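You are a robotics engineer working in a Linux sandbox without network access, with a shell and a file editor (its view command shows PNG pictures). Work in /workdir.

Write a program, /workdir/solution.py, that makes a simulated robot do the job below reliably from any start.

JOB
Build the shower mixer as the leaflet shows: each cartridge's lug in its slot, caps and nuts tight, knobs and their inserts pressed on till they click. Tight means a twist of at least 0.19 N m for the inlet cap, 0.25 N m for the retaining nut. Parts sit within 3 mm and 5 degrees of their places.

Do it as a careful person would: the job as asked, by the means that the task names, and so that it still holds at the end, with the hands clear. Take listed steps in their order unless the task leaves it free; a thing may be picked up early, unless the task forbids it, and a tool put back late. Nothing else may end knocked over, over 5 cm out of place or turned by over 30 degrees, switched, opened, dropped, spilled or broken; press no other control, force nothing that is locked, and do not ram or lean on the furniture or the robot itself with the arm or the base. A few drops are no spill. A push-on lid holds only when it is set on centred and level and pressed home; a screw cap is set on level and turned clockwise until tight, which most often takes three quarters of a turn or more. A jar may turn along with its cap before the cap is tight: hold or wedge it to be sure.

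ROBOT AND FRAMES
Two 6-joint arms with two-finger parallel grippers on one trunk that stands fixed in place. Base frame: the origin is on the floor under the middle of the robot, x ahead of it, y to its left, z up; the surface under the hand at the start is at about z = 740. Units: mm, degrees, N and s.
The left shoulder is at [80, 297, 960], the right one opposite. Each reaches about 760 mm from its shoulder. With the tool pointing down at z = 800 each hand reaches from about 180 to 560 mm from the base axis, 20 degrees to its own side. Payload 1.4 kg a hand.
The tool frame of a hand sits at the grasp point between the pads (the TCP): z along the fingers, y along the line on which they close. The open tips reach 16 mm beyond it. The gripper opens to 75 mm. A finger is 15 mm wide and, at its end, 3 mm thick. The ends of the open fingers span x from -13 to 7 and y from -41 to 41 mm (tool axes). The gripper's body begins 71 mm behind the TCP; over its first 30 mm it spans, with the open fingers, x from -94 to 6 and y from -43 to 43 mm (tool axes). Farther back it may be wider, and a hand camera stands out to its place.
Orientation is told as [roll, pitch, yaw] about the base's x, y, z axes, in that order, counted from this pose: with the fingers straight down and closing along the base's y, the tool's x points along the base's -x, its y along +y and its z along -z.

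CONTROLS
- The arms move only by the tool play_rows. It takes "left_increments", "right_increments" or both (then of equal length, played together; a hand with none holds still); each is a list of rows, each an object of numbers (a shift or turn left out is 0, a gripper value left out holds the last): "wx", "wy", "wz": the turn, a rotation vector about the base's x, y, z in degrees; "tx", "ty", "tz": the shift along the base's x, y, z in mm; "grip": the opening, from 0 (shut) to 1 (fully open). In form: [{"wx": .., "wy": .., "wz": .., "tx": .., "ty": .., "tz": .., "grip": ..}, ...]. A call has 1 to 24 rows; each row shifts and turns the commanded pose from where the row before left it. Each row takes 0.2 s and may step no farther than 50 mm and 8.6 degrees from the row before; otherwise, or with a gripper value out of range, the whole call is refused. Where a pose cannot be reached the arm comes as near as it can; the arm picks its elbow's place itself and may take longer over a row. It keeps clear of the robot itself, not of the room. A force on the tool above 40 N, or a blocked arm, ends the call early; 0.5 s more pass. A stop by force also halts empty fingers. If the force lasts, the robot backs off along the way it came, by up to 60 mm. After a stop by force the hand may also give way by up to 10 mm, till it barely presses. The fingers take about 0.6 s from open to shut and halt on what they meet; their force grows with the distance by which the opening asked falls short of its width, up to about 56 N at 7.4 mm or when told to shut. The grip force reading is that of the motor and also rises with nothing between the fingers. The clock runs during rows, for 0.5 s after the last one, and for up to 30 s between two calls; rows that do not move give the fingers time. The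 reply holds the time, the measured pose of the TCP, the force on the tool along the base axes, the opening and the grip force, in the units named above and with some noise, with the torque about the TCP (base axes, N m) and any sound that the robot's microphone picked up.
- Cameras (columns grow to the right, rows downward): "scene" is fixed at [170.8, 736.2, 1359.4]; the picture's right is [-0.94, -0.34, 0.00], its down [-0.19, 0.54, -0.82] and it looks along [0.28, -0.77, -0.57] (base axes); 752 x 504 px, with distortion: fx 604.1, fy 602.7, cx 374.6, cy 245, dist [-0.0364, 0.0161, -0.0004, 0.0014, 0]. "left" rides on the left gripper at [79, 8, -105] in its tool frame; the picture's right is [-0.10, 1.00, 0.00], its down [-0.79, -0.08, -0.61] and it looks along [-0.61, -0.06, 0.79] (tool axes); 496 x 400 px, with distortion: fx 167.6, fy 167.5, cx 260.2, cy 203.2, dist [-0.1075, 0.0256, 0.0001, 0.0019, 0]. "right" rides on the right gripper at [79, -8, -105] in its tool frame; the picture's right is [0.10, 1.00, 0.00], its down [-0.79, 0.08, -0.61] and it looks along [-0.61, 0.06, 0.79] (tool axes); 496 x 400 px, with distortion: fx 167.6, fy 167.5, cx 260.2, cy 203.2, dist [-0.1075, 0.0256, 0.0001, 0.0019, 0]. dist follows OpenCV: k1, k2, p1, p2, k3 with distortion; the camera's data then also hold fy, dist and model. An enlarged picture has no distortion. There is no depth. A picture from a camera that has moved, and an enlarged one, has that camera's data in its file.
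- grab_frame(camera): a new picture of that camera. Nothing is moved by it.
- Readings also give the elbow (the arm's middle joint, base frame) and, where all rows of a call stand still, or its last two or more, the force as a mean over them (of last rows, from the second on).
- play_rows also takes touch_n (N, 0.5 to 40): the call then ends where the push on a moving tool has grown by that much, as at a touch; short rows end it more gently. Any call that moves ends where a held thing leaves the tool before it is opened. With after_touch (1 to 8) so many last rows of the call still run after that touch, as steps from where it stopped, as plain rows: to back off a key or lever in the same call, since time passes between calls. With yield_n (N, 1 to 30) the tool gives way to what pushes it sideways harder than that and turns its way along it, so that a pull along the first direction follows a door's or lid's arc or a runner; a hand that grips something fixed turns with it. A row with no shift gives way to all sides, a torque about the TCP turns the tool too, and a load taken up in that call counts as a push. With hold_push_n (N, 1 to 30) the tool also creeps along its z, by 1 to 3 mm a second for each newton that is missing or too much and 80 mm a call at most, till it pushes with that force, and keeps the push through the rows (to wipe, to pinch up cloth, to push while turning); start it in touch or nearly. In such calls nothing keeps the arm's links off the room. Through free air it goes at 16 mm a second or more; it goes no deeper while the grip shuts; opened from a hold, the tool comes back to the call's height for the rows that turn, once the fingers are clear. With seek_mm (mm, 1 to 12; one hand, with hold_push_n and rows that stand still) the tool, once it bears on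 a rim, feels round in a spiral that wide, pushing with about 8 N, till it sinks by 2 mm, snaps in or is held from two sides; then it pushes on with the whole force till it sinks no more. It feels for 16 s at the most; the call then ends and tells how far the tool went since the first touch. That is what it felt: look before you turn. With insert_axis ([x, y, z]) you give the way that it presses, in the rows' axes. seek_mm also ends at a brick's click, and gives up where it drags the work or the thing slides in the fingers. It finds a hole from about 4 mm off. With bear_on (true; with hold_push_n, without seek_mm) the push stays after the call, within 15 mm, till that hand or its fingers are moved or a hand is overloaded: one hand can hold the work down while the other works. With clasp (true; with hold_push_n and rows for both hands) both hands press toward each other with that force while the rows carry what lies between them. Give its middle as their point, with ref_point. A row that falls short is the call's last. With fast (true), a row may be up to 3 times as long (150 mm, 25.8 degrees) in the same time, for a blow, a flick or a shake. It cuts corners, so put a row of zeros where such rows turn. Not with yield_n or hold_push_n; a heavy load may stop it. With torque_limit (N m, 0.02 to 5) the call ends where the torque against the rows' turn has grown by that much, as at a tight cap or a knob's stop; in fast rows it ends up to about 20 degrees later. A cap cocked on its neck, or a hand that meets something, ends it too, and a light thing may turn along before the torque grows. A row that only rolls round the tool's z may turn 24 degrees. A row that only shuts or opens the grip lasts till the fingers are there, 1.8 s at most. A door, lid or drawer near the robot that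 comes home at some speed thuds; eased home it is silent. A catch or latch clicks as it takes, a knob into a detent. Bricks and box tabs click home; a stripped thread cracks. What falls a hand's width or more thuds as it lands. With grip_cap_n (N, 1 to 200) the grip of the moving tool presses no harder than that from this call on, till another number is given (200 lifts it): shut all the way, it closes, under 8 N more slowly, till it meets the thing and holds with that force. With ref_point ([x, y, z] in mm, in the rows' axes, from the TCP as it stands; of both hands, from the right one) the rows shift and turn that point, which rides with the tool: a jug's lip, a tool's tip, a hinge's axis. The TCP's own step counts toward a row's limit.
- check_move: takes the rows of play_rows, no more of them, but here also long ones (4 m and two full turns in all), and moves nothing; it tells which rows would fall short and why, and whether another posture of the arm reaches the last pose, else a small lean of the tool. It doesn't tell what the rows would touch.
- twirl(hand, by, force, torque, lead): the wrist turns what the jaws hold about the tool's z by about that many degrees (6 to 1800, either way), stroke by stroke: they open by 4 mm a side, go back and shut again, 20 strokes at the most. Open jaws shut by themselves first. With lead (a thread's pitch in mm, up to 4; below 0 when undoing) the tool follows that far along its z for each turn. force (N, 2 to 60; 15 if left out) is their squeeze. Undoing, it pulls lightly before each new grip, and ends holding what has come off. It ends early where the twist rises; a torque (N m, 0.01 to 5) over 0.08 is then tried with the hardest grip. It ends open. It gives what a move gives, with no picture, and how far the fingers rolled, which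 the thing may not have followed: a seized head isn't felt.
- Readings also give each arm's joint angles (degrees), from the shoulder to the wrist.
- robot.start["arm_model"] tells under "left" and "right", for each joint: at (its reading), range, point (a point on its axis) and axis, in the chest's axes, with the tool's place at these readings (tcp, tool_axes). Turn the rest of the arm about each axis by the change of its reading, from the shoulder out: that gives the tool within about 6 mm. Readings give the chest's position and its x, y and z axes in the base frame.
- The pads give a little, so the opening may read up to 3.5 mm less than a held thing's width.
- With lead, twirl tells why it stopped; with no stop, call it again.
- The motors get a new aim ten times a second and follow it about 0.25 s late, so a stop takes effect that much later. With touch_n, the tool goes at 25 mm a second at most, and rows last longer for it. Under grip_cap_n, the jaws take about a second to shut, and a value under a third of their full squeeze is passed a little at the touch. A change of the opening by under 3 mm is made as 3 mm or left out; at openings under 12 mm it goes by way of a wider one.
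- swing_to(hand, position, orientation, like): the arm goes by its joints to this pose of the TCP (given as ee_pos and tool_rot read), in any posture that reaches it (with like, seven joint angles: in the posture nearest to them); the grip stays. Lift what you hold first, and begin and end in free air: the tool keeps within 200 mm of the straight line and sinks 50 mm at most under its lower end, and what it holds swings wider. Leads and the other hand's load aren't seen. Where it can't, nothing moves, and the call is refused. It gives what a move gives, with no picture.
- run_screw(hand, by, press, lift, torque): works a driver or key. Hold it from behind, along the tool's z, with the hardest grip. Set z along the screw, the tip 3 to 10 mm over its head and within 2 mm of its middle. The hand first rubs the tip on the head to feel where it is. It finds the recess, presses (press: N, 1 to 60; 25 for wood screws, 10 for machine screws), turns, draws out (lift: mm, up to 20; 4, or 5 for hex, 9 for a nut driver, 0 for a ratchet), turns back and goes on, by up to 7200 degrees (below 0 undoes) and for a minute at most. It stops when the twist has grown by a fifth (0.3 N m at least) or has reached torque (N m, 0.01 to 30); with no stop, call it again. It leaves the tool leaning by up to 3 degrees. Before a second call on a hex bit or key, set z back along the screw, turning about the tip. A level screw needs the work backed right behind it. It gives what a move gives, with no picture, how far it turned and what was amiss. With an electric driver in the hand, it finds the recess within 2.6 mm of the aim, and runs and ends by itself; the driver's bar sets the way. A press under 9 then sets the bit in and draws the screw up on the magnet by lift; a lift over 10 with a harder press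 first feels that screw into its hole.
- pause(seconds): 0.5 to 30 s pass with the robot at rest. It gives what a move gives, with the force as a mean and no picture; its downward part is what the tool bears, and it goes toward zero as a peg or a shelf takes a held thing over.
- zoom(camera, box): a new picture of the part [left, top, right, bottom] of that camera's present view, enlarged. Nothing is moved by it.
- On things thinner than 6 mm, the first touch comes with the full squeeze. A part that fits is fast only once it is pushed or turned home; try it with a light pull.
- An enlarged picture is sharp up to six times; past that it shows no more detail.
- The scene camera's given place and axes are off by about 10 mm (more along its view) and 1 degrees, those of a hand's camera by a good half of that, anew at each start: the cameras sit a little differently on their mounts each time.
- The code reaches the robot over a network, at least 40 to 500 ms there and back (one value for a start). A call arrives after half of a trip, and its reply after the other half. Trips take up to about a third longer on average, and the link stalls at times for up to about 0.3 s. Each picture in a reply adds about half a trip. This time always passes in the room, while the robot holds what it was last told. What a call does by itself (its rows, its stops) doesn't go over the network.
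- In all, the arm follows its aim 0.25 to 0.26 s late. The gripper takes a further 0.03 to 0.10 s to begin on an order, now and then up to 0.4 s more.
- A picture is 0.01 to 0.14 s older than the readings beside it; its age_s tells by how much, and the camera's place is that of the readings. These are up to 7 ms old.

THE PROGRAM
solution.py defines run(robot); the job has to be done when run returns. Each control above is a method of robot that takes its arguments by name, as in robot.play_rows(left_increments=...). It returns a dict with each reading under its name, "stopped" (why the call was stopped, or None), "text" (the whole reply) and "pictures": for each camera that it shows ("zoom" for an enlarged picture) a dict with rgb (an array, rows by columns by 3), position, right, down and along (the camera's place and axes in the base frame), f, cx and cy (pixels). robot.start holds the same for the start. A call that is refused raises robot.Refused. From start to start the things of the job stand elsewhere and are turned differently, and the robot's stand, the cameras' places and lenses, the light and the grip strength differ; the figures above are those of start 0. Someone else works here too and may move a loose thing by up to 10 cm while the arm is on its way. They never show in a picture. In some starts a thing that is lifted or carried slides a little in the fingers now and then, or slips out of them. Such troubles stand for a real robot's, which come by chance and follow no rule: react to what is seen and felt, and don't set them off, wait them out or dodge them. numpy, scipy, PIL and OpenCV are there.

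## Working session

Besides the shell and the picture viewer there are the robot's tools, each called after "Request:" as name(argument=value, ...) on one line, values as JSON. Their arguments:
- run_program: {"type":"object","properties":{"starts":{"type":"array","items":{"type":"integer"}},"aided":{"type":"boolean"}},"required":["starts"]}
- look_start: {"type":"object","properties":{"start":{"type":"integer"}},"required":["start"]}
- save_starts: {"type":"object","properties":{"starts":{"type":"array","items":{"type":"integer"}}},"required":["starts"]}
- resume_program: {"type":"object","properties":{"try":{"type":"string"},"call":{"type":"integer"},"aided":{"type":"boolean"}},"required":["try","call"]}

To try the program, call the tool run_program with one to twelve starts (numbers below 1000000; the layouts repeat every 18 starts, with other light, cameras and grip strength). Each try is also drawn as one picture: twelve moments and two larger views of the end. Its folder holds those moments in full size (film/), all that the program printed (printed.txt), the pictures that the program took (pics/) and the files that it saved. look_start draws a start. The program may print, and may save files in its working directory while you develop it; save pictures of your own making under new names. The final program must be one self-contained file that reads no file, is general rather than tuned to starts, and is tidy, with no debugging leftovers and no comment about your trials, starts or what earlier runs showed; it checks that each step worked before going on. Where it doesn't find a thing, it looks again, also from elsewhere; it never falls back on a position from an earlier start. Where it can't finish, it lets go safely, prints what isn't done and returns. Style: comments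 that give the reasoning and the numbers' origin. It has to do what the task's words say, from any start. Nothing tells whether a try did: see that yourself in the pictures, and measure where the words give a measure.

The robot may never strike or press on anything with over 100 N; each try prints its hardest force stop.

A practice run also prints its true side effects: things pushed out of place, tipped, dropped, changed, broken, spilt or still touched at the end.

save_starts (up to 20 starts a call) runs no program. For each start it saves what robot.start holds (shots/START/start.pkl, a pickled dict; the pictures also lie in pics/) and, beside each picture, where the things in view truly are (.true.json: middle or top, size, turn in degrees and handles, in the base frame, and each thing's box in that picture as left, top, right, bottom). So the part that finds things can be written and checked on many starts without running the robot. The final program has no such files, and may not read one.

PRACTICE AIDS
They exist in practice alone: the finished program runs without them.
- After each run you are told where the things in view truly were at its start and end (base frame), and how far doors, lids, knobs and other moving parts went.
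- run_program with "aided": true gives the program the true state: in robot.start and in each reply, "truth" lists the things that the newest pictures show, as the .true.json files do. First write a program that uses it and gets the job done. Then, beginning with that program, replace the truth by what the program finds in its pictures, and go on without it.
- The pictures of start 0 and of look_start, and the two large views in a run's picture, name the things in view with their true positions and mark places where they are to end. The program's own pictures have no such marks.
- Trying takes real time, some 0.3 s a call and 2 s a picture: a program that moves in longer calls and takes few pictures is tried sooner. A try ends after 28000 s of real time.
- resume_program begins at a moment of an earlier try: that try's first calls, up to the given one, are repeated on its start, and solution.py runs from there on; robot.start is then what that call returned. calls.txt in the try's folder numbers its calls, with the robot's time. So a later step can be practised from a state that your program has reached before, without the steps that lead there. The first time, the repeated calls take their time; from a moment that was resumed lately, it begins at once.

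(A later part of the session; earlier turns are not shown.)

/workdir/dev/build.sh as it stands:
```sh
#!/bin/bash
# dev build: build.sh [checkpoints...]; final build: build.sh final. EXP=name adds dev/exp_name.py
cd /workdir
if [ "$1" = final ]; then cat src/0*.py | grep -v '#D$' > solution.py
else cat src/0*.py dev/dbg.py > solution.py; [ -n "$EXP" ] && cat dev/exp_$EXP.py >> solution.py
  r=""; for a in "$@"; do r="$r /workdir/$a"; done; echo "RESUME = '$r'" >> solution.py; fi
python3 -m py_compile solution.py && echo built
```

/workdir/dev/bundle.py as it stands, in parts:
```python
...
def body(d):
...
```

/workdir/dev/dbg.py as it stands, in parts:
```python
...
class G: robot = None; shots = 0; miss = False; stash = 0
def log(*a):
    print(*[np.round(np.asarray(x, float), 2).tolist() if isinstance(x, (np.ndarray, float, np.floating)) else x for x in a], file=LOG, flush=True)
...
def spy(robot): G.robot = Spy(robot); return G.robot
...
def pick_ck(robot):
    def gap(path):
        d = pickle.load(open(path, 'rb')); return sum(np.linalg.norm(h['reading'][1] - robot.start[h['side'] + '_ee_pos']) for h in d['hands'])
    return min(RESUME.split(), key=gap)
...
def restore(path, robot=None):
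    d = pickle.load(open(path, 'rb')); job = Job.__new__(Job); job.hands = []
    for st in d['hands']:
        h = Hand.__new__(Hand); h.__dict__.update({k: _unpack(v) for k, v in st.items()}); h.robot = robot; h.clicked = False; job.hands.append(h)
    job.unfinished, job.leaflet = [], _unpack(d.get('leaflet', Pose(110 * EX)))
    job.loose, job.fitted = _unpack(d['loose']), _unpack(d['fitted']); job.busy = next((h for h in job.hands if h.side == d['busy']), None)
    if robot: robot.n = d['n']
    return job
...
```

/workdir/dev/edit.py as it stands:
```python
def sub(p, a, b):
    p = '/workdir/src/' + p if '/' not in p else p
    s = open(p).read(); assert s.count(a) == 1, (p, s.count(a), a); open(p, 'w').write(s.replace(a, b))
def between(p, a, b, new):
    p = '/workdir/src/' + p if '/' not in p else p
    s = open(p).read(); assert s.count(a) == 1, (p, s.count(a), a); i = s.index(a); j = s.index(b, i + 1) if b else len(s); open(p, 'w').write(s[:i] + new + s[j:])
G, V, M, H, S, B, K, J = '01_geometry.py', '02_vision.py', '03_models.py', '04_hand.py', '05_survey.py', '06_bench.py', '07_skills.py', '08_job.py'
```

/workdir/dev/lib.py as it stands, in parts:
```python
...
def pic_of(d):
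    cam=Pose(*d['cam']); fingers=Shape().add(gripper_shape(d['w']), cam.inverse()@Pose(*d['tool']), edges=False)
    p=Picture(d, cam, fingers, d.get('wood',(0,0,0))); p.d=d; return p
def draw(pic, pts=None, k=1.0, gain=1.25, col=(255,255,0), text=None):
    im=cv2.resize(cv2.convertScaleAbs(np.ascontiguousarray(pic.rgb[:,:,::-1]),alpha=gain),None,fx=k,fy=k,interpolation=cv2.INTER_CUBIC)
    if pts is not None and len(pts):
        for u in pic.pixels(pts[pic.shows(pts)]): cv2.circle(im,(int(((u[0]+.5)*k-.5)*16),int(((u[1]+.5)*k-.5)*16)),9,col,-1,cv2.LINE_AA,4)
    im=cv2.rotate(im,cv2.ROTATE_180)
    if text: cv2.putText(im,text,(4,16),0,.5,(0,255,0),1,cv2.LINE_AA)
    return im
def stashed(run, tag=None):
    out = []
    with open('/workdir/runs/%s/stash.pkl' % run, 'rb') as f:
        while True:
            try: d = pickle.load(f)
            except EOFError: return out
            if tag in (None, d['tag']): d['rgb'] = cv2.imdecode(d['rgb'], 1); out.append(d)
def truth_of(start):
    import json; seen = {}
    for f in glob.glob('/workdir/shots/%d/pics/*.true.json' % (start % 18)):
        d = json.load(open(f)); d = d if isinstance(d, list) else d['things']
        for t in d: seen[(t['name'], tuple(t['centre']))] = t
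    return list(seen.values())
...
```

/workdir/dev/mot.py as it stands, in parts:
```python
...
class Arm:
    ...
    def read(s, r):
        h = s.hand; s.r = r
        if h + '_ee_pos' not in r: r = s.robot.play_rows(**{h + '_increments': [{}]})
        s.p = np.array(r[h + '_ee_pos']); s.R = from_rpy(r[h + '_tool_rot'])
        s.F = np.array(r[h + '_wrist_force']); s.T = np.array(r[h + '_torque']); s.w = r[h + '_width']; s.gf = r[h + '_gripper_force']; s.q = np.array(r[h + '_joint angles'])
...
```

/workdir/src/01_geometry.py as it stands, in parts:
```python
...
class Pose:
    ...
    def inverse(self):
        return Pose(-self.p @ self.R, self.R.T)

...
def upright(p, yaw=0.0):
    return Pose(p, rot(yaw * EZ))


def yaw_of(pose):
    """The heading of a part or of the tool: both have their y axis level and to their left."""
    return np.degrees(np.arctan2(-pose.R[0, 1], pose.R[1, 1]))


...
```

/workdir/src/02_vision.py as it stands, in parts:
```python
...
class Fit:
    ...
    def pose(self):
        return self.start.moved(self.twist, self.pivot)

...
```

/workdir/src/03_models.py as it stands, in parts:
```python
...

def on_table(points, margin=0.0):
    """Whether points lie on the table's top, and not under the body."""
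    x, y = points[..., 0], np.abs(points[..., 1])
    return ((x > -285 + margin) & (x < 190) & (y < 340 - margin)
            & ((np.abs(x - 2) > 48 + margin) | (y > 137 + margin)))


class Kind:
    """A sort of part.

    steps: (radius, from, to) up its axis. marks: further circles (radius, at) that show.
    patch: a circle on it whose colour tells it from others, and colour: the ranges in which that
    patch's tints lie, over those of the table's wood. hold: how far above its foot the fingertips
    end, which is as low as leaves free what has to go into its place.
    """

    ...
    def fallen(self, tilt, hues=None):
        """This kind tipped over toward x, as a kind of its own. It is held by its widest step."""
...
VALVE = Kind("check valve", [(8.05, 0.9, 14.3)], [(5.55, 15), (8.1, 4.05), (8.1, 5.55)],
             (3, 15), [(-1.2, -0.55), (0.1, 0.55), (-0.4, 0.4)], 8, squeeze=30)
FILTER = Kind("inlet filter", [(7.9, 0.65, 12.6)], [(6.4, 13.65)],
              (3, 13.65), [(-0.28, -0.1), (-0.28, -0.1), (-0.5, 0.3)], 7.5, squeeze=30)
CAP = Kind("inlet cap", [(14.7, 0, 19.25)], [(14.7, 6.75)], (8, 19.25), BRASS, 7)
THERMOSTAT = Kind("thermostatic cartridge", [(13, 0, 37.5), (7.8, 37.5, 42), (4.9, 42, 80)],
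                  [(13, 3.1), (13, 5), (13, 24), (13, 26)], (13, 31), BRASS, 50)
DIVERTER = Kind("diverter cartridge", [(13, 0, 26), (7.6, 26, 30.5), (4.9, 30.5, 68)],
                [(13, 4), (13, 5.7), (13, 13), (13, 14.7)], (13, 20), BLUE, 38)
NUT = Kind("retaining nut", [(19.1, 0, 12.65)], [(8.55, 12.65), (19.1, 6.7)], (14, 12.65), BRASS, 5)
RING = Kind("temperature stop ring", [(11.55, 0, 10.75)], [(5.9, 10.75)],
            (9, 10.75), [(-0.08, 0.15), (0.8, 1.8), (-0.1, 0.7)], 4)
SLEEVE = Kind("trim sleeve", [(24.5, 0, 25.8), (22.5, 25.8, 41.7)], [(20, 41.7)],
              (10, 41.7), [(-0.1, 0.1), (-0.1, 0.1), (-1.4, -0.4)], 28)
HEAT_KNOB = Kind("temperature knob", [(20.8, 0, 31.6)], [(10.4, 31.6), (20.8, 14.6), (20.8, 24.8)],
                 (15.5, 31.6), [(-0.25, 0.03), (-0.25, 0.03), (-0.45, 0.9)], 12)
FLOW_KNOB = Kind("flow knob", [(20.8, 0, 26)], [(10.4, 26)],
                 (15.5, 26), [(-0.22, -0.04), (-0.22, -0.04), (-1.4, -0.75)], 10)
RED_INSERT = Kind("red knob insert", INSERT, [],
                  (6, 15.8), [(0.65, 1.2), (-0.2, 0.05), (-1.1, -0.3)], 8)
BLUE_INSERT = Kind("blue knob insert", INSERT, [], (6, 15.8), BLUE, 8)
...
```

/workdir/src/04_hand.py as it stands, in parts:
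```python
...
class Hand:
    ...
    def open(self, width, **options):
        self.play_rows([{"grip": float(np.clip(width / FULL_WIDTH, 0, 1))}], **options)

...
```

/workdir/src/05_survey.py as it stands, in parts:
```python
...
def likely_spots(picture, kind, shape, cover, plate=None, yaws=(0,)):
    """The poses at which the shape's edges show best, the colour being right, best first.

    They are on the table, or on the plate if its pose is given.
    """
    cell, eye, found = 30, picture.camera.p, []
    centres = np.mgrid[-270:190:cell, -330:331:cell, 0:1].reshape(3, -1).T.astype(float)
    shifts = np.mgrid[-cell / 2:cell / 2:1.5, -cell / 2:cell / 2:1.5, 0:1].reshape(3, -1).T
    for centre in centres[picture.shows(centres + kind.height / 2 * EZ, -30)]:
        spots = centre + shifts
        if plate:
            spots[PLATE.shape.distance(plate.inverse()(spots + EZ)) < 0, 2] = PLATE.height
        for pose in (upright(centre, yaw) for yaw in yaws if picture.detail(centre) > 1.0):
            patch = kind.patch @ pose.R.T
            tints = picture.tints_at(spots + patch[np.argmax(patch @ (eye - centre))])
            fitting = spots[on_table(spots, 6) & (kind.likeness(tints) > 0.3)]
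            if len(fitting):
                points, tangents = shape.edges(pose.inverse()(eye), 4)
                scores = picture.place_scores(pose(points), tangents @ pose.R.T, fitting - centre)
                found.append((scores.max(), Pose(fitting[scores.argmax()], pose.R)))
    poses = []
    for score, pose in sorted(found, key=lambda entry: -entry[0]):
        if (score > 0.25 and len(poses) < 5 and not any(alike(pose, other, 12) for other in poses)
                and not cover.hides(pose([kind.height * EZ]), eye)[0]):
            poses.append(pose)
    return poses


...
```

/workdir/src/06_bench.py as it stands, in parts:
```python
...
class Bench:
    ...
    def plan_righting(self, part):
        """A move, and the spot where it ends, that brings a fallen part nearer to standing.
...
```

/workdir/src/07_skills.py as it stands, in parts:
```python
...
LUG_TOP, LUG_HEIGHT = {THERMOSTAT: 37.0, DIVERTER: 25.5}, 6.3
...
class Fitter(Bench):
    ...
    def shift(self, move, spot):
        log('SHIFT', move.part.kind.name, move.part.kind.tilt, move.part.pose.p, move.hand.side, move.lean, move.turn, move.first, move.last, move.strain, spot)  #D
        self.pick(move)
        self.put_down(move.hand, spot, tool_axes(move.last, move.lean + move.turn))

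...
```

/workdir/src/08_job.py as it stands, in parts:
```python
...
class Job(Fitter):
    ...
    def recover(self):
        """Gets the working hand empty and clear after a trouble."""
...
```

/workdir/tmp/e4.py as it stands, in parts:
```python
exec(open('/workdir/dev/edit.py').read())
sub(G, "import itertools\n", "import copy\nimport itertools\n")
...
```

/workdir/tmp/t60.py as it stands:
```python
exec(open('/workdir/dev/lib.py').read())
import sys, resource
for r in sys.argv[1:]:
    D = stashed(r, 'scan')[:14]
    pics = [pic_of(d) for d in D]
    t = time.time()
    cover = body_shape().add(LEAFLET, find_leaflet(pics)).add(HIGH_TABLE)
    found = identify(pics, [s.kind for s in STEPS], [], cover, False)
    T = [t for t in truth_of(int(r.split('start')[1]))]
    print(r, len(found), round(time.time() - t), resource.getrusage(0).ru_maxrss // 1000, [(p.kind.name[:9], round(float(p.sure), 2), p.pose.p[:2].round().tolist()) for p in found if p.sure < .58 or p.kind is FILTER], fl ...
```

```bash
cd /workdir && cat src/02_vision.py | head -220
```

```text
# ---------------------------------------------------------------------------------------------
# Shapes, and laying their edges on a picture.
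# ---------------------------------------------------------------------------------------------

class Shape:
    """Cylinders and convex blocks that hide things, and circles and lines that show as edges."""

    def __init__(self):
        self.cylinders = []     # (foot, axis, radius, height, whether its outline is an edge)
        self.blocks = []        # one row (outward normal, offset) for each face
        self.circles = []       # (centre, axis, radius)
        self.lines = []         # (from, to)

    def lathe(self, steps, marks=(), at=(0, 0, 0), axis=EZ, edges=True):
        """Adds a turned piece: steps are (radius, from, to), marks further circles (radius, at)."""
        at = np.array(at, float)
        self.cylinders += [(at + low * axis, axis, r, high - low, edges) for r, low, high in steps]
        if edges:
            rims = {(r, z) for r, low, high in steps for z in (low, high)}
            self.circles += [(at + z * axis, axis, r) for r, z in sorted(rims) + list(marks)]
        return self

    def block(self, corners):
        self.blocks.append(np.unique(np.round(ConvexHull(corners).equations, 6), axis=0))
        return self

    def box(self, low, high, edges=True):
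        corners = corners_of(low, high)
        if edges:
            self.lines += [(corners[i], corners[i | bit])
                           for i in range(8) for bit in (1, 2, 4) if not i & bit]
        return self.block(corners)

    def add(self, other, pose=Pose(), edges=True):
        R = pose.R
        self.cylinders += [(pose(c), R @ a, r, h, e and edges) for c, a, r, h, e in other.cylinders]
        for faces in other.blocks:
            normals = faces[:, :3] @ R.T
            self.blocks.append(np.c_[normals, faces[:, 3] - normals @ pose.p])
        if edges:
            self.circles += [(pose(c), R @ a, r) for c, a, r in other.circles]
            self.lines += [(pose(a), pose(b)) for a, b in other.lines]
        return self

    def _spans(self, start, step, grow):
        """For each solid, grown by `grow`: where the lines start + t * step enter and leave it."""
        for foot, axis, radius, height, _ in self.cylinders:
            offset = start - foot
            z, dz = offset @ axis, step @ axis + 1e-9
            a = (step * step).sum(-1) - dz * dz + 1e-6
            b = (offset * step).sum(-1) - z * dz
            disc = b * b - a * ((offset * offset).sum(-1) - z * z - (radius + grow) ** 2)
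            root = np.sqrt(np.maximum(disc, 0))
            t0, t1 = (-grow - z) / dz, (height + grow - z) / dz
            yield (np.maximum((-b - root) / a, np.minimum(t0, t1)),
                   np.minimum((-b + root) / a, np.maximum(t0, t1)))
        for faces in self.blocks:
            rate = step @ faces[:, :3].T + 1e-9
            t = (grow - faces[:, 3] - start @ faces[:, :3].T) / rate
            yield np.where(rate < 0, t, -np.inf).max(-1), np.where(rate > 0, t, np.inf).min(-1)

    def hides(self, points, eye, grow=-0.25):
        """Which points the shape hides from the eye. It shrinks a little to spare its own edges."""
        hidden = np.zeros(len(points), bool)
        for enter, leave in self._spans(points, eye - points, grow):
            hidden |= np.maximum(enter, 0) < np.minimum(leave, 1)
        return hidden

    def distance(self, points):
        """How far each point lies outside the shape."""
        nearest = np.full(len(points), 1e3)
        for foot, axis, radius, height, _ in self.cylinders:
            offset = points - foot
            z = offset @ axis
            beside = np.sqrt(np.maximum((offset * offset).sum(1) - z * z, 0)) - radius
            beyond = np.maximum(-z, z - height)
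            outside = np.hypot(np.maximum(beside, 0), np.maximum(beyond, 0))
            nearest = np.minimum(nearest, outside + np.minimum(np.maximum(beside, beyond), 0))
        for faces in self.blocks:
            nearest = np.minimum(nearest, (points @ faces[:, :3].T + faces[:, 3]).max(1))
        return nearest

    def edges(self, eye, gap):
        """Points about `gap` apart on the edges that the eye sees, and the edges' directions."""
        points, tangents, lines = [], [], list(self.lines)
        for foot, axis, radius, height, outlined in self.cylinders:
            if outlined:
                toward = eye - foot - ((eye - foot) @ axis) * axis
                cos = min(radius / np.linalg.norm(toward), 1.0)
                beside = np.sqrt(1 - cos * cos) * np.cross(axis, unit(toward))
                for sign in (1, -1):
                    start = foot + radius * (cos * unit(toward) + sign * beside)
                    lines.append((start, start + height * axis))
        for centre, axis, radius in self.circles:
            count = max(16, int(2 * np.pi * radius / gap))
            angle = np.arange(count)[:, None] * 2 * np.pi / count
            u = unit(np.cross(axis, EY if abs(axis[1]) < 0.9 else EX))
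            v = np.cross(axis, u)
            points.append(centre + radius * (np.cos(angle) * u + np.sin(angle) * v))
            tangents.append(np.cos(angle) * v - np.sin(angle) * u)
        for start, end in lines:
            count = max(1, int(np.linalg.norm(end - start) / gap))
            points.append(start + (np.arange(count)[:, None] + 0.5) / count * (end - start))
            tangents.append(np.tile(unit(end - start), (count, 1)))
        points, tangents = np.vstack(points), np.vstack(tangents)
        seen = ~self.hides(points, eye)
        return points[seen], tangents[seen]


class Picture:
    """An enlarged picture (so without distortion). The camera's axes: right, down, along.

    `fingers` is the gripper's shape in the camera's frame, `wood` the tints of the table's top.
    """

    def __init__(self, data, camera, fingers=None, wood=(0, 0, 0)):
        self.rgb = np.asarray(data["rgb"])
        self.f, self.centre = data["f"], np.array([data["cx"], data["cy"]])
        self.size = np.array(self.rgb.shape[1::-1])
        self.camera, self.fingers, self.wood = camera, fingers or Shape(), wood
        self._cache = {}

    def pixels(self, points):
        local = (np.asarray(points, float) - self.camera.p) @ self.camera.R
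        return self.centre + self.f * local[..., :2] / np.maximum(local[..., 2:], 1.0)

    def rays(self, pixels):
        flat = (np.asarray(pixels, float) - self.centre) / self.f
        return unit(np.concatenate([flat, np.ones_like(flat[..., :1])], -1) @ self.camera.R.T)

    def shows(self, points, margin=3):
        uv, local = self.pixels(points), self.camera.inverse()(points)
        shown = (local[:, 2] > 20) & np.all((uv > margin) & (uv < self.size - 1 - margin), axis=1)
        shown[shown] = ~self.fingers.hides(local[shown], np.zeros(3), 1.0)
        return shown

    def detail(self, point):
        """Pixels to the millimetre there."""
        return self.f / max((point - self.camera.p) @ self.camera.R[:, 2], 20)

    def normals(self, points, tangents):
        """Where edge points fall in the picture, and the directions across the edges there."""
        uv = self.pixels(points)
        along = unit(self.pixels(points + 0.1 * tangents) - uv)
        return uv, np.stack([-along[..., 1], along[..., 0]], -1)

    @staticmethod
    def sample(image, uv):
        grid = np.asarray(uv, np.float32).reshape(-1, uv.shape[-2], 2)
        values = cv2.remap(image, grid, None, cv2.INTER_LINEAR, borderMode=cv2.BORDER_REPLICATE)
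        return values.reshape(uv.shape[:-1] + image.shape[2:])

    def tints(self):
        """The logs of red over green, of green over blue and of green, at each pixel."""
        if "tints" not in self._cache:
            logs = np.log(cv2.GaussianBlur(np.float32(self.rgb), (0, 0), 0.8) + 10)
            self._cache["tints"] = np.dstack([-np.diff(logs, axis=2), logs[..., 1]])
        return self._cache["tints"]

    def tints_at(self, points):
        """Taken over those of the table's wood, so that the camera's colour cast drops out."""
        return self.sample(self.tints(), self.pixels(points)) - self.wood

    def gradients(self, blur):
        """Colour gradients. Taking the root evens out the grain between light and dark."""
        smooth = cv2.GaussianBlur(np.sqrt(np.float32(self.rgb) + 8), (0, 0), blur)
        return [cv2.Sobel(smooth, -1, *order, scale=1 / 8) for order in ((1, 0), (0, 1))]

    def gradients_at(self, uv, blur):
        if blur not in self._cache:     # kept as thousandths: a survey holds many pictures
            self._cache[blur] = [np.int16(1000 * image) for image in self.gradients(blur)]
        return np.array([self.sample(image, uv) for image in self._cache[blur]]) / 1000

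    def nearest_edges(self, uv, normals, spread):
        """How far along each normal the likeliest edge lies, and how sure that is (0 to 1)."""
        step = max(0.5, spread / 3)
        offsets = np.arange(-9, 10) * step
        along = np.stack([-normals[:, 1], normals[:, 0]], 1)[:, None]
        across = normals[:, None]
        at = uv[:, None] + offsets[:, None] * across
        blur = 0.8 if spread < 2.5 else 1.5
        gx, gy = sum(self.gradients_at(at + k * along, blur) for k in (-1.5, 0, 1.5)) / 3
        power = np.maximum(np.linalg.norm(gx * across[..., :1] + gy * across[..., 1:], axis=2)
                           - np.linalg.norm(gx * along[..., :1] + gy * along[..., 1:], axis=2), 0)
        before, here, after = power[:, :-2], power[:, 1:-1], power[:, 2:]
        where = offsets[1:-1] + step * np.clip(
            0.5 * (before - after) / np.minimum(before - 2 * here + after, -1e-6), -0.5, 0.5)
        clear = here ** 2 / (here ** 2 + GRAIN ** 2) * np.sqrt(np.minimum(here / (6 * GRAIN), 1))
        weight = clear * ((here >= before) & (here > after)) * np.exp(-0.5 * (where / spread) ** 2)
        total = weight.sum(1)
        return (weight * where).sum(1) / (total + 1e-9), total / (total + 0.25)

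    def edge_maps(self):
        """For eight directions: how clearly (0 to 255) an edge runs across it at each pixel."""
        if "maps" not in self._cache:
            gx, gy = self.gradients(1.0)
            maps = []
            for angle in np.arange(8) * np.pi / 8:
                c, s = float(np.cos(angle)), float(np.sin(angle))
                power = np.maximum(np.linalg.norm(gx * c + gy * s, axis=2)
                                   - 1.5 * np.linalg.norm(gy * c - gx * s, axis=2), 0)
                maps.append(cv2.GaussianBlur(power / (power + GRAIN), (0, 0), 1.2))
            self._cache["maps"] = np.uint8(255 * np.array(maps))
        return self._cache["maps"]

    def place_scores(self, points, tangents, shifts):
        """How well the edge points lie on edges when all are moved by each of the shifts."""
        bins = self._bins(self.normals(points, tangents)[1])
        local = ((points - self.camera.p) @ self.camera.R)[:, None] + shifts @ self.camera.R
        uv = np.rint(self.centre + self.f * local[..., :2] / local[..., 2:]).astype(int)
        uv = np.clip(uv, 0, self.size - 1)
        return self.edge_maps()[bins[:, None], uv[..., 1], uv[..., 0]].mean(0) / 255

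    @staticmethod
    def _bins(normals):
        return np.round(np.arctan2(normals[:, 1], normals[:, 0]) * 8 / np.pi).astype(int) % 8

    def shift_scores(self, uv, normals, reach):
        """How well the edge points lie on edges when all are shifted by up to `reach` pixels."""
        maps = np.pad(self.edge_maps(), ((0, 0), (reach, reach), (reach, reach)))
```

```bash
cd /workdir && cat > tmp/t67.py <<'EOF'
exec(open('/workdir/dev/lib.py').read())
for s in range(18):
    T = truth_of(s)
    P = np.array([t['centre'] for t in T if t['centre'][2] < 800 and 'mixer' not in t['name'] and 'leaflet' not in t['name']])
    o = [(t['name'], t['centre'], t.get('yaw'), t.get('size')) for t in T if t['centre'][2] >= 800 or 'mixer' in t['name'] or 'leaflet' in t['name']]
    print(s, len(P), P.min(0)[:2], P.max(0)[:2], o)
D = stashed('055_start10', 'scan')[:14]
pics = [pic_of(d) for d in D]
g = np.array([(x, y, 0.) for x in range(-280, 190, 10) for y in (-340, 340)] + [(-285, y, 0.) for y in range(-340, 340, 10)])
ims = [draw(pics[i], g, 0.9, text=str(i)) for i in (8, 10, 11, 12)]
cv2.imwrite('tmp/m.png', np.vstack([np.hstack([cv2.resize(i, (620, 500)) for i in ims[:2]]), np.hstack([cv2.resize(i, (620, 500)) for i in ims[2:]])]))
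EOF
python3 tmp/t67.py
```

```text
0 16 [ 314. -227.] [640. 321.] []
1 16 [ 295. -267.] [617. 290.] []
2 16 [ 336. -239.] [637. 340.] []
3 16 [ 327. -267.] [677. 294.] []
4 16 [ 345. -268.] [640. 334.] []
5 16 [ 331. -334.] [687. 232.] []
6 16 [ 261. -184.] [584. 375.] []
7 16 [ 267. -318.] [661. 276.] []
8 16 [ 256. -243.] [604. 287.] []
9 16 [ 285. -300.] [629. 276.] []
10 16 [ 343. -450.] [606. 175.] []
11 16 [ 284. -227.] [607. 316.] []
12 16 [ 310. -445.] [701. 136.] []
13 16 [ 332. -213.] [701. 326.] []
14 16 [ 296. -354.] [658. 222.] []
15 16 [ 296. -196.] [596. 382.] []
16 16 [ 294. -318.] [584. 289.] []
17 16 [ 305. -297.] [642. 251.] []
```

View /workdir/tmp/m.png

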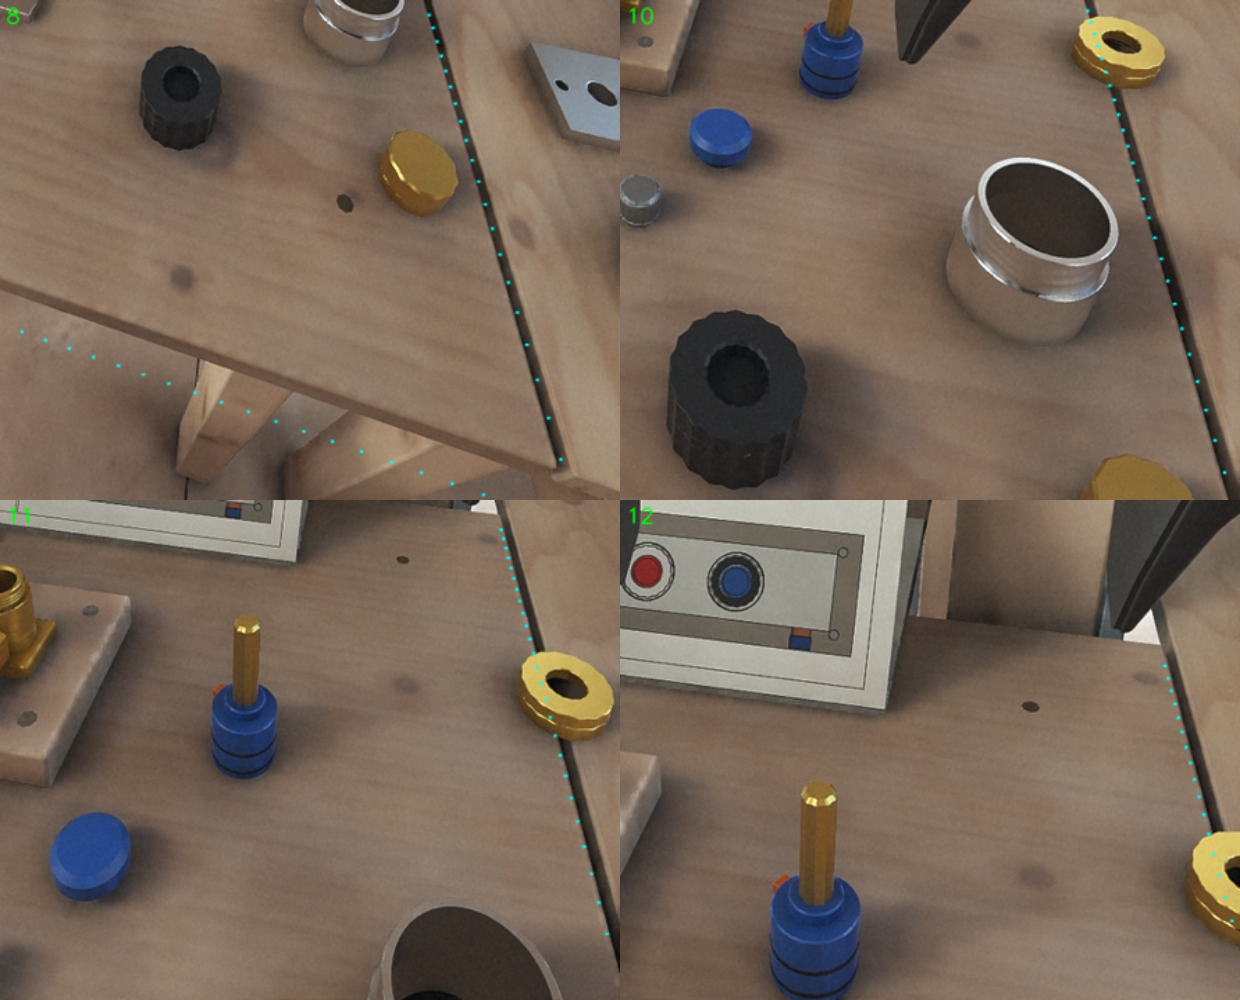

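```bash
cd /workdir && cat > tmp/e.py <<'EOF'
exec(open('/workdir/dev/edit.py').read())
between(M, "def on_table(", "class Kind", '''def on_table(points, margin=0.0):
    """Whether points lie on the table, or on the bench that joins it on the right, and not
    under the body."""
    x, y = points[..., 0], points[..., 1]
    return ((x > -285 + margin) & (x < 190) & (y > -410) & (y < 355 - margin)
            & ((np.abs(x - 2) > 48 + margin) | (np.abs(y) > 137 + margin)))


''')
sub(S, "np.mgrid[-270:190:cell, -330:331:cell, 0:1]", "np.mgrid[-270:190:cell, -390:361:cell, 0:1]")
EOF
python3 tmp/e.py && python3 tmp/t60.py 055_start10 055_start12 055_start14 054_start5; sed -n 220,340p src/02_vision.py; cat dev/exp_filter.py | head -40
```

```text
leaflet 26.82 [116.0, -12.0, 0.0] -0.0
055_start10 18 15 234 [('inlet fil', 0.68, [-111.0, -138.0]), ('inlet fil', 0.66, [-145.0, 240.0]), ('check val', 0.55, [34.0, 183.0])]
leaflet 28.67 [98.0, 6.0, 0.0] -4.0
055_start12 18 16 237 [('temperatu', 0.57, [-121.0, 217.0]), ('inlet fil', 0.64, [-114.0, -172.0]), ('inlet cap', 0.56, [-263.0, 125.0]), ('inlet fil', 0.61, [-51.0, -288.0])]
leaflet 26.29 [119.0, -9.0, 0.0] 2.0
055_start14 18 16 252 [('inlet fil', 0.7, [-99.0, -296.0]), ('inlet fil', 0.65, [-203.0, 80.0]), ('flow knob', 0.5, [-236.0, -308.0])]
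leaflet 25.94 [119.0, -3.0, 0.0] -0.0
054_start5 18 15 252 [('inlet fil', 0.66, [-239.0, 19.0]), ('inlet fil', 0.65, [-154.0, -272.0])]
        maps = np.pad(self.edge_maps(), ((0, 0), (reach, reach), (reach, reach)))
        scores = np.zeros((2 * reach + 1, 2 * reach + 1), np.float32)
        for b, (x, y) in zip(self._bins(normals), np.round(uv).astype(int)):
            scores += maps[b, y:y + 2 * reach + 1, x:x + 2 * reach + 1]
        return scores / len(uv) / 255


GRAIN = 0.12    # the gradient that the cameras' grain and the wood's figure reach on their own


class Fit:
    """Lays a shape's edges on pictures, starting from a pose with a known covariance.

    The covariance is that of a twist about `pivot`. `cover` is a shape, in the pictures' frame,
    behind which edges are ignored. Gives pose, twist, information (the inverse covariance that
    the pictures alone yield), count (of edge points) and support (the share found on an edge).
    """

    def __init__(self, pictures, shape, pose, covariance, pivot, cover=None):
        self.pictures, self.shape, self.start = pictures, shape, pose
        self.pivot, self.cover = pivot, cover or Shape()
        self.covariance, self.prior = covariance, np.linalg.inv(covariance)
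        self.twist, self.information = np.zeros(6), np.zeros((6, 6))
        self.support, self.count = 0.0, 0

    @property
    def pose(self):
        return self.start.moved(self.twist, self.pivot)

    def _edges(self, picture, gap):
        """The shape's visible edge points, `gap` pixels apart, in its own frame."""
        pose, eye = self.pose, picture.camera.p
        points, tangents = self.shape.edges(pose.inverse()(eye), gap / picture.detail(pose.p))
        keep = picture.shows(pose(points))
        keep[keep] = ~self.cover.hides(pose(points[keep]), eye, 1.0)
        return points[keep], tangents[keep]

    def _slopes(self, picture, points):
        """How the points' pixels change with the twist."""
        arm = points - self.pivot - self.twist[:3]
        moves = [np.tile(e, (len(points), 1)) for e in np.eye(3)]
        moves += [np.radians(np.cross(e, arm)) for e in np.eye(3)]
        uv = picture.pixels(points)
        return np.stack([(picture.pixels(points + 0.01 * m) - uv) / 0.01 for m in moves], -1)

    def search(self, tries=1):
        """Slides the edges over the first picture, for an error too large for refine.

        With several tries it also varies what a slide cannot mend, such as distance and roll.
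        """
        picture = self.pictures[0]
        points, tangents = self._edges(picture, 5)
        if len(points) < 10:
            return self
        slopes = self._slopes(picture, self.pose(points))
        slide = slopes.mean(0)
        spread = slide @ self.covariance @ slide.T
        gain = self.covariance @ slide.T @ np.linalg.inv(spread)
        reach = int(np.clip(3 * np.sqrt(np.linalg.eigvalsh(spread)[-1]), 4, 120))
        shifts = np.stack(np.meshgrid(*[np.arange(-reach, reach + 1)] * 2), -1)
        unlikely = np.einsum("...i,ij,...j", shifts, np.linalg.inv(spread), shifts)
        values, vectors = np.linalg.eigh(self.covariance - gain @ slide @ self.covariance)
        root = vectors * np.sqrt(np.maximum(values, 0))
        modes = root @ np.linalg.svd((slopes - slide).reshape(-1, 6) @ root, False)[2][:2].T
        steps = np.linspace(-2, 2, tries) if tries > 1 else [0]
        best = -np.inf
        for amounts in itertools.product(steps, steps):
            twist = modes @ amounts
            pose = self.start.moved(twist, self.pivot)
            seen = picture.shows(pose(points))
            if seen.sum() < 10:
                continue
            scores = picture.shift_scores(
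                *picture.normals(pose(points[seen]), tangents[seen] @ pose.R.T), reach)
            # The penalty only breaks ties: three standard deviations cost about a twentieth.
            scores = scores * seen.mean() - 0.005 * (unlikely + np.dot(amounts, amounts))
            if scores.max() > best:
                best = scores.max()
                self.twist = twist + gain @ shifts.reshape(-1, 2)[scores.argmax()]
        return self

    def refine(self, spreads=(4, 2.5, 1.6, 1.1)):
        """Pulls each edge point to the nearest edge, within a shrinking spread of pixels."""
        for spread in spreads:
            edges = [self._edges(picture, 3) for picture in self.pictures]
            self.count = sum(len(points) for points, _ in edges)
            if self.count < 10:
                self.support = 0.0
                return self
            for _ in range(4):
                rows, misses, weights, pose = [], [], [], self.pose
                for picture, (points, tangents) in zip(self.pictures, edges):
                    if len(points):
                        uv, normals = picture.normals(pose(points), tangents @ pose.R.T)
                        miss, weight = picture.nearest_edges(uv, normals, spread)
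                        slopes = self._slopes(picture, pose(points))
                        rows.append(np.einsum("ni,nij->nj", normals, slopes))
                        misses.append(miss)
                        weights.append(weight)
                rows, miss, weight = map(np.concatenate, (rows, misses, weights))
                # Neighbouring points share their errors (chamfers, highlights), so together
                # they count as no more than 60 measurements of 0.7 pixels each.
                trust = weight * min(1.0, 60 / (weight.sum() + 1e-9)) / 0.7 ** 2
                self.information = rows.T @ (rows * trust[:, None])
                self.twist = self.twist + np.linalg.solve(
                    self.information + self.prior,
                    rows.T @ (trust * miss) - self.prior @ self.twist)
            self.support = weight.mean()
        return self


def spread_of(shift, turn):
    """The covariance of a twist with these standard deviations along and about x, y and z."""
    return np.diag(np.r_[np.broadcast_to(shift, 3), np.broadcast_to(turn, 3)].astype(float) ** 2)



def dev_run(robot):
    robot = spy(robot); job = restore(pick_ck(robot), robot)
    try:
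        for k in (2, 3):
            log('=== STEP', k); step = STEPS[k]
            move = job.fetch(step); hand = move.hand
            centre = job.set_on(hand, step, move.last)
            foot = hand.load_pose.p
            for n in range(7 if k == 2 else 1):
                hand.open(FILTER.opening); t = peek(hand, step); log('released', n, t)
                z = [x['foot_top_z'][0] - 740 for x in G.robot.last if x['name'] == 'inlet filter' and abs(x['centre'][1] - 40 - step.y) < 60 and x['foot_top_z'][0] > 760]
                if not z or z[0] < 44 or k == 3: break
                hand.shut(FILTER); job.swing(hand, foot, yaw_of(hand.tool) - 5, step=2, rest=1); log(' turned', peek(hand, step))
            job.let_go(hand, FILTER, 66); log('up', peek(hand, step))
            point = step.at(INLET_TOP); axes = tool_axes(hand.heading(point), 35)
            touch = Pose(point - axes @ (7, 0, 16), axes)
            hand.play_rows([{"grip": 0.0}], grip_cap_n=10)
            hand.go(touch.shifted(18 * EZ)); job.fix(hand, job.surroundings(step.at(50), FILTER))
            hand.steer(touch.shifted(12 * EZ), (0.8, 0.5, 2))
            for z in np.arange(9, -4, -1.5):
                hand.slide(touch.shifted(z * EZ), step=0.8, rest=1); log(' at', z, hand.tool((7, 0, 16)) - point, peek(hand, step))
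            job.rise(hand, 8); log('off', peek(hand, step))
            job.rise(hand, 30)
            job.fitted.append(Part(FILTER, Pose(step.at(41))))
    except Exception:
        import traceback; log('END', traceback.format_exc())
```

```bash
cd /workdir && cat > dev/exp_tumble.py <<'EOF'


def dev_run(robot):
    robot = spy(robot); path = pick_ck(robot); job = restore(path, robot)
    start = int(path.split('start')[1].split('/')[0])
    def true_near(kind, p):
        b = job.hands[0].stand.inverse()(p)
        c = [t for t in G.robot.last if t['name'] in kind.name]
        t = min(c, key=lambda t: np.linalg.norm(np.array(t['centre'][:2]) - b[:2])) if c else None
        return t and (job.hands[0].stand(np.array(t['centre'], float)).round().tolist(), t['yaw'], t['tilt'])
    def mine(kind, before):
        c = [p for p in job.loose if p.kind.proper is kind and p not in before]
        return c[0] if c else None
    def tip(part, others):
        kind = part.kind.proper
        for _ in range(3):
            move, spot = job.plan_righting(part)
            if move.strain == np.inf: log('NO PLAN', kind.name, part.kind.tilt, part.pose.p, yaw_of(part.pose)); return None
            job.shift(move, spot)
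            part = mine(kind, others)
            log('RESULT', kind.name, part and (part.kind.tilt, part.pose.p.round().tolist(), round(yaw_of(part.pose))), 'TRUE', true_near(kind, spot))
            if move.turn or not part: return part
    for kind in PLAN[start]:
        try:
            log('=== STEP 0', kind.name, 'call', robot.n)
            part = min((p for p in job.loose if p.kind is kind), key=lambda p: np.linalg.norm(p.pose.p - (-150, 0, 0)))
            others = [p for p in job.loose if p is not part]
            fake = copy.copy(kind); fake.tilt = 180; fake.hold = min(kind.hold, max(2.5, kind.height / 2 - 3)) if kind not in LUG_TOP else 14
            fake.width = 2 * max(r for f, _, r, h, _ in kind.shape.cylinders if f[2] + h > fake.hold); fake.falls = []
            part.kind = fake
            part = tip(part, others)
            if part and part.kind.tilt == 90 and any(k.tilt == 180 for k in kind.falls):
                fake = kind.fallen(-90, part.kind.colour[:2].tolist()); fake.tilt = 90
                part.kind, part.pose = fake, upright(part.pose.p, yaw_of(part.pose) + 180)
                log('--- flipping'); part = tip(part, others)
                if part and part.kind.tilt == 0 and true_near(kind, part.pose.p)[2] > 170:
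                    log('MISTAKEN'); part.kind = kind.falls[-1]
            for n in range(4):
                if not part or not part.kind.tilt: break
                log('--- righting'); part = tip(part, others)
        except Exception:
            import traceback; log('CRASH', traceback.format_exc()[-600:])
            with suppress(Exception): job.recover()
    log('ALL DONE', robot.n)
PLAN = {7: [VALVE, CAP], 9: [NUT, RED_INSERT], 16: [SLEEVE, FILTER, RING], 17: [HEAT_KNOB, THERMOSTAT], 13: [FLOW_KNOB, DIVERTER], 15: [BLUE_INSERT, VALVE]}
EOF
for s in 7 9 16 17 13 15; do echo $s $(grep -a '=== STEP 0' runs/055_start$s/log.txt); done
EXP=tumble dev/build.sh $(for s in 7 9 16 17 13 15; do echo runs/055_start$s/ck0.pkl; done)
```

```text
7 === STEP 0 check valve call 49 time 60.5 cpu 71.9
9 === STEP 0 check valve call 49 time 57.4 cpu 65.69
16 === STEP 0 check valve call 49 time 59.8 cpu 75.41
17 === STEP 0 check valve call 50 time 61.0 cpu 73.27
13 === STEP 0 check valve call 49 time 68.8 cpu 67.95
15 === STEP 0 check valve call 50 time 62.3 cpu 69.1
built
```

Request:
resume_program(try="055_start7", call=49, aided=true)

```text
start 7: the program ran to its end; ended at 238 s after 104 calls; force stops 0; side effects: none; picture: runs/056_start7/film.png
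truly, at the start (base frame, mm): check valve middle [307.0, 104.0, 748.0], turned 169.0 degrees; inlet filter middle [267.0, -23.0, 747.0], turned -123.0 degrees; check valve middle [491.0, 198.0, 748.0], turned 50.0 degrees; inlet filter middle [589.0, -147.0, 747.0], turned 56.0 degrees; thermostatic cartridge middle [388.0, 207.0, 780.0], turned -49.0 degrees; trim sleeve middle [317.0, 200.0, 761.0], turned -169.0 degrees; diverter cartridge middle [423.0, -130.0, 774.0], turned -119.0 degrees; trim sleeve middle [360.0, -318.0, 761.0], turned -3.0 degrees; temperature stop ring middle [470.0, 142.0, 745.0], turned 33.0 degrees; face plate middle [392.0, 40.0, 744.0], turned -92.0 degrees; inlet cap middle [541.0, -189.0, 750.0], turned 109.0 degrees; inlet cap middle [354.0, -124.0, 750.0], turned 120.0 degrees; retaining nut middle [661.0, 276.0, 746.0], turned 89.0 degrees; temperature knob middle [573.0, 227.0, 756.0], turned 154.0 degrees; knob insert middle [454.0, 249.0, 748.0], turned -106.0 degrees; retaining nut middle [406.0, -195.0, 746.0], turned 169.0 degrees
truly, at the end (base frame, mm): check valve middle [217.0, 44.0, 54.0], turned 0.0 degrees; inlet filter middle [263.0, -38.0, 748.0], turned -45.0 degrees; check valve middle [491.0, 198.0, 748.0], turned 50.0 degrees; inlet filter middle [589.0, -147.0, 747.0], turned 56.0 degrees; thermostatic cartridge middle [388.0, 207.0, 780.0], turned -49.0 degrees; trim sleeve middle [317.0, 200.0, 761.0], turned -169.0 degrees; diverter cartridge middle [423.0, -130.0, 774.0], turned -119.0 degrees; trim sleeve middle [360.0, -318.0, 761.0], turned -3.0 degrees; temperature stop ring middle [470.0, 142.0, 745.0], turned 33.0 degrees; face plate middle [393.0, 39.0, 744.0], turned -91.0 degrees; inlet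 cap middle [541.0, -189.0, 750.0], turned 109.0 degrees; inlet cap middle [296.0, -216.0, 755.0], turned 148.0 degrees; retaining nut middle [661.0, 276.0, 746.0], turned 89.0 degrees; temperature knob middle [573.0, 227.0, 756.0], turned 154.0 degrees; knob insert middle [454.0, 249.0, 748.0], turned -106.0 degrees; retaining nut middle [406.0, -195.0, 746.0], turned 169.0 degrees
```

Request:
resume_program(try="055_start9", call=49, aided=true)

```text
start 9: the program ran to its end; ended at 170 s after 63 calls; force stops 0; side effects: none; picture: runs/057_start9/film.png
truly, at the start (base frame, mm): check valve middle [285.0, 78.0, 748.0], turned 111.0 degrees; inlet filter middle [295.0, -85.0, 747.0], turned -57.0 degrees; check valve middle [307.0, -230.0, 748.0], turned 61.0 degrees; inlet filter middle [459.0, 32.0, 747.0], turned 93.0 degrees; thermostatic cartridge middle [364.0, 227.0, 780.0], turned 118.0 degrees; trim sleeve middle [629.0, 261.0, 761.0], turned -26.0 degrees; diverter cartridge middle [592.0, -52.0, 774.0], turned 140.0 degrees; trim sleeve middle [447.0, -300.0, 761.0], turned -39.0 degrees; temperature stop ring middle [554.0, 165.0, 745.0], turned -124.0 degrees; face plate middle [400.0, -10.0, 744.0], turned -90.0 degrees; inlet cap middle [321.0, -28.0, 750.0], turned 155.0 degrees; inlet cap middle [336.0, 165.0, 750.0], turned 125.0 degrees; retaining nut middle [453.0, 204.0, 746.0], turned -18.0 degrees; temperature knob middle [465.0, 276.0, 756.0], turned -172.0 degrees; knob insert middle [305.0, 237.0, 748.0], turned 60.0 degrees; retaining nut middle [404.0, -201.0, 746.0], turned 166.0 degrees
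truly, at the end (base frame, mm): check valve middle [285.0, 78.0, 748.0], turned 111.0 degrees; inlet filter middle [295.0, -85.0, 747.0], turned -57.0 degrees; check valve middle [307.0, -230.0, 748.0], turned 61.0 degrees; inlet filter middle [459.0, 32.0, 747.0], turned 93.0 degrees; thermostatic cartridge middle [364.0, 227.0, 780.0], turned 118.0 degrees; trim sleeve middle [629.0, 261.0, 761.0], turned -26.0 degrees; trim sleeve middle [447.0, -300.0, 761.0], turned -39.0 degrees; temperature stop ring middle [554.0, 165.0, 745.0], turned -124.0 degrees; face plate middle [400.0, -10.0, 744.0], turned -90.0 degrees; inlet cap middle [321.0, -28.0, 750.0], turned 155.0 degrees; inlet cap middle [336.0, 165.0, 750.0], turned 125.0 degrees; retaining nut middle [453.0, 204.0, 746.0], turned -18.0 degrees; temperature knob middle [465.0, 276.0, 756.0], turned -172.0 degrees; knob insert middle [305.0, 237.0, 748.0], turned 60.0 degrees; retaining nut middle [296.0, 138.0, 760.0], turned 6.0 degrees; flow knob middle [577.0, -194.0, 753.0], turned 57.0 degrees
```

```bash
cd /workdir; ls runs | tail -3; for r in $(ls runs | tail -2); do echo "## $r"; grep -a "STEP\|SHIFT\|RESULT\|NO PLAN\|CRASH\|Error\|Trouble\|Moved\|MISTAKEN\|^---\| put\|anew\|ALL DONE\|STOP\|TEXT" runs/$r/log.txt | tr -d ',' | cut -c1-170; done
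```

```text
055_start9
056_start7
057_start9
## 056_start7
=== STEP 0 check valve call 49
SHIFT check valve 180 [-213.0 119.18 -0.0] right 44.0 -80.0 62.06 69.35 3.98 [-235.0 -165.0 0.0]
 put 6.17 80.27 [-0.3 0.3 4.1]
  seen anew check valve 90 0.69 [-233.21 -158.04 0.0] 68.94
RESULT check valve (90 [-233.0 -158.0 0.0] 69) TRUE ([-175.0 -182.0 8.0] 161.0 90)
--- flipping
SHIFT check valve 90 [-233.21 -158.04 0.0] right 44.0 -80.0 68.94 57.6 4.32 [-235.0 -210.0 0.0]
CRASH ve.turn))
  File "solution.py" line 1783 in put_down
    raise Trouble(f"something is in the way of the {self.side} hand")
<run_path>.Trouble: something is in the way of the right hand
   TEXT 103 right hand out of reach approached as far as the arm can: row 9 (row 9: joint 4 at its end (1 is at the shoulder); short by 10.0 mm and 0.0 degrees)
   TEXT 106 right hand out of reach approached as far as the arm can: row 2 (row 2: joint 4 at its end (1 is at the shoulder); short by 7.0 mm and 0.0 degrees)
   TEXT 108 right hand out of reach approached as far as the arm can: row 4 (row 4: joint 4 at its end (1 is at the shoulder); short by 5.0 mm and 0.0 degrees)
   TEXT 110 right hand out of reach approached as far as the arm can: row 4 (row 4: joint 4 at its end (1 is at the shoulder); short by 5.0 mm and 0.0 degrees)
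   TEXT 111 right hand out of reach approached as far as the arm can: row 4 (row 4: joint 4 at its end (1 is at the shoulder); short by 4.0 mm and 0.0 degrees)
   TEXT 112 right hand out of reach approached as far as the arm can: row 3 (row 3: joint 4 at its end (1 is at the shoulder); short by 4.0 mm and 0.0 degrees)
   TEXT 113 right hand out of reach approached as far as the arm can: row 3 (row 3: joint 4 at its end (1 is at the shoulder); short by 4.0 mm and 1.0 degrees)
   TEXT 114 right hand out of reach approached as far as the arm can: row 3 (row 3: joint 4 at its end (1 is at the shoulder); short by 4.0 mm and 1.0 degrees)
   TEXT 115 right hand out of reach approached as far as the arm can: row 3 (row 3: joint 4 at its end (1 is at the shoulder); short by 4.0 mm and 1.0 degrees)
   TEXT 116 right hand out of reach approached as far as the arm can: row 2 (row 2: joint 4 at its end (1 is at the shoulder); short by 4.0 mm and 0.0 degrees)
   TEXT 117 right hand out of reach approached as far as the arm can: row 2 (row 2: joint 4 at its end (1 is at the shoulder); short by 4.0 mm and 0.0 degrees)
   TEXT 119 right hand out of reach approached as far as the arm can: row 6 (row 6: joint 4 at its end (1 is at the shoulder); short by 4.0 mm and 1.0 degrees)
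   TEXT 120 right hand out of reach approached as far as the arm can: row 2 (row 2: joint 4 at its end (1 is at the shoulder); short by 4.0 mm and 0.0 degrees)
   TEXT 121 right hand out of reach approached as far as the arm can: row 3 (row 3: joint 4 at its end (1 is at the shoulder); short by 4.0 mm and 0.0 degrees)
   TEXT 124 right hand out of reach approached as far as the arm can: row 7 (row 7: joint 4 at its end (1 is at the shoulder); short by 4.0 mm and 1.0 degrees)
   TEXT 125 right hand out of reach approached as far as the arm can: row 3 (row 3: joint 4 at its end (1 is at the shoulder); short by 4.0 mm and 1.0 degrees)
  STOP right stopped in row 17 (right hand): the arm was blocked (hand on something outside); the commanded pose is now the measured one [-0.4 -1.1 1.4] [0.04 0.01 0.0]
=== STEP 0 inlet cap call 127
SHIFT inlet cap 180 [-165.83 -118.84 0.0] right 44.0 -80.0 30.59 57.6 3.01 [-235.0 -210.0 0.0]
   TEXT 128 heard: thud
 put 3.84 79.86 [-1.0 0.0 2.0]
  seen anew inlet cap 90 0.64 [-228.42 -207.05 0.0] 56.21
  seen anew check valve 180 0.43 [-252.26 -201.43 0.0] 0.0
RESULT inlet cap (90 [-228.0 -207.0 0.0] 56) TRUE ([-165.0 -228.0 15.0] 148.0 90)
--- flipping
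NO PLAN inlet cap 90 [-228.42 -207.05 0.0] -123.79
ALL DONE 153
## 057_start9
=== STEP 0 retaining nut call 49
SHIFT retaining nut 180 [-118.72 -191.83 0.0] right 44.0 -80.0 10.31 66.45 3.91 [-235.0 -150.0 0.0]
 put 3.76 79.22 [-0.5 -1.6 3.1]
  seen anew retaining nut 180 0.75 [-221.8 -118.73 0.0] 0.0
RESULT retaining nut (180 [-222.0 -119.0 0.0] 0) TRUE ([-245.0 -135.0 20.0] 178.0 79)
--- righting
SHIFT retaining nut 180 [-221.8 -118.73 0.0] left 44.0 -80.0 -64.01 -82.07 5.93 [-235.0 150.0 0.0]
 put 1.16 79.52 [0.3 -1.0 1.9]
RESULT retaining nut None TRUE ([-221.0 162.0 20.0] 6.0 90)
=== STEP 0 red knob insert call 105
SHIFT red knob insert 180 [-219.5 246.77 0.0] right 44.0 -80.0 66.56 86.45 6.07 [-235.0 -150.0 0.0]
  seen anew retaining nut 90 0.67 [-223.43 156.08 0.0] 95.45
CRASH Traceback (most recent call last):
    raise Moved()
<run_path>.Moved: a part was not where it had been seen
ALL DONE 112
```

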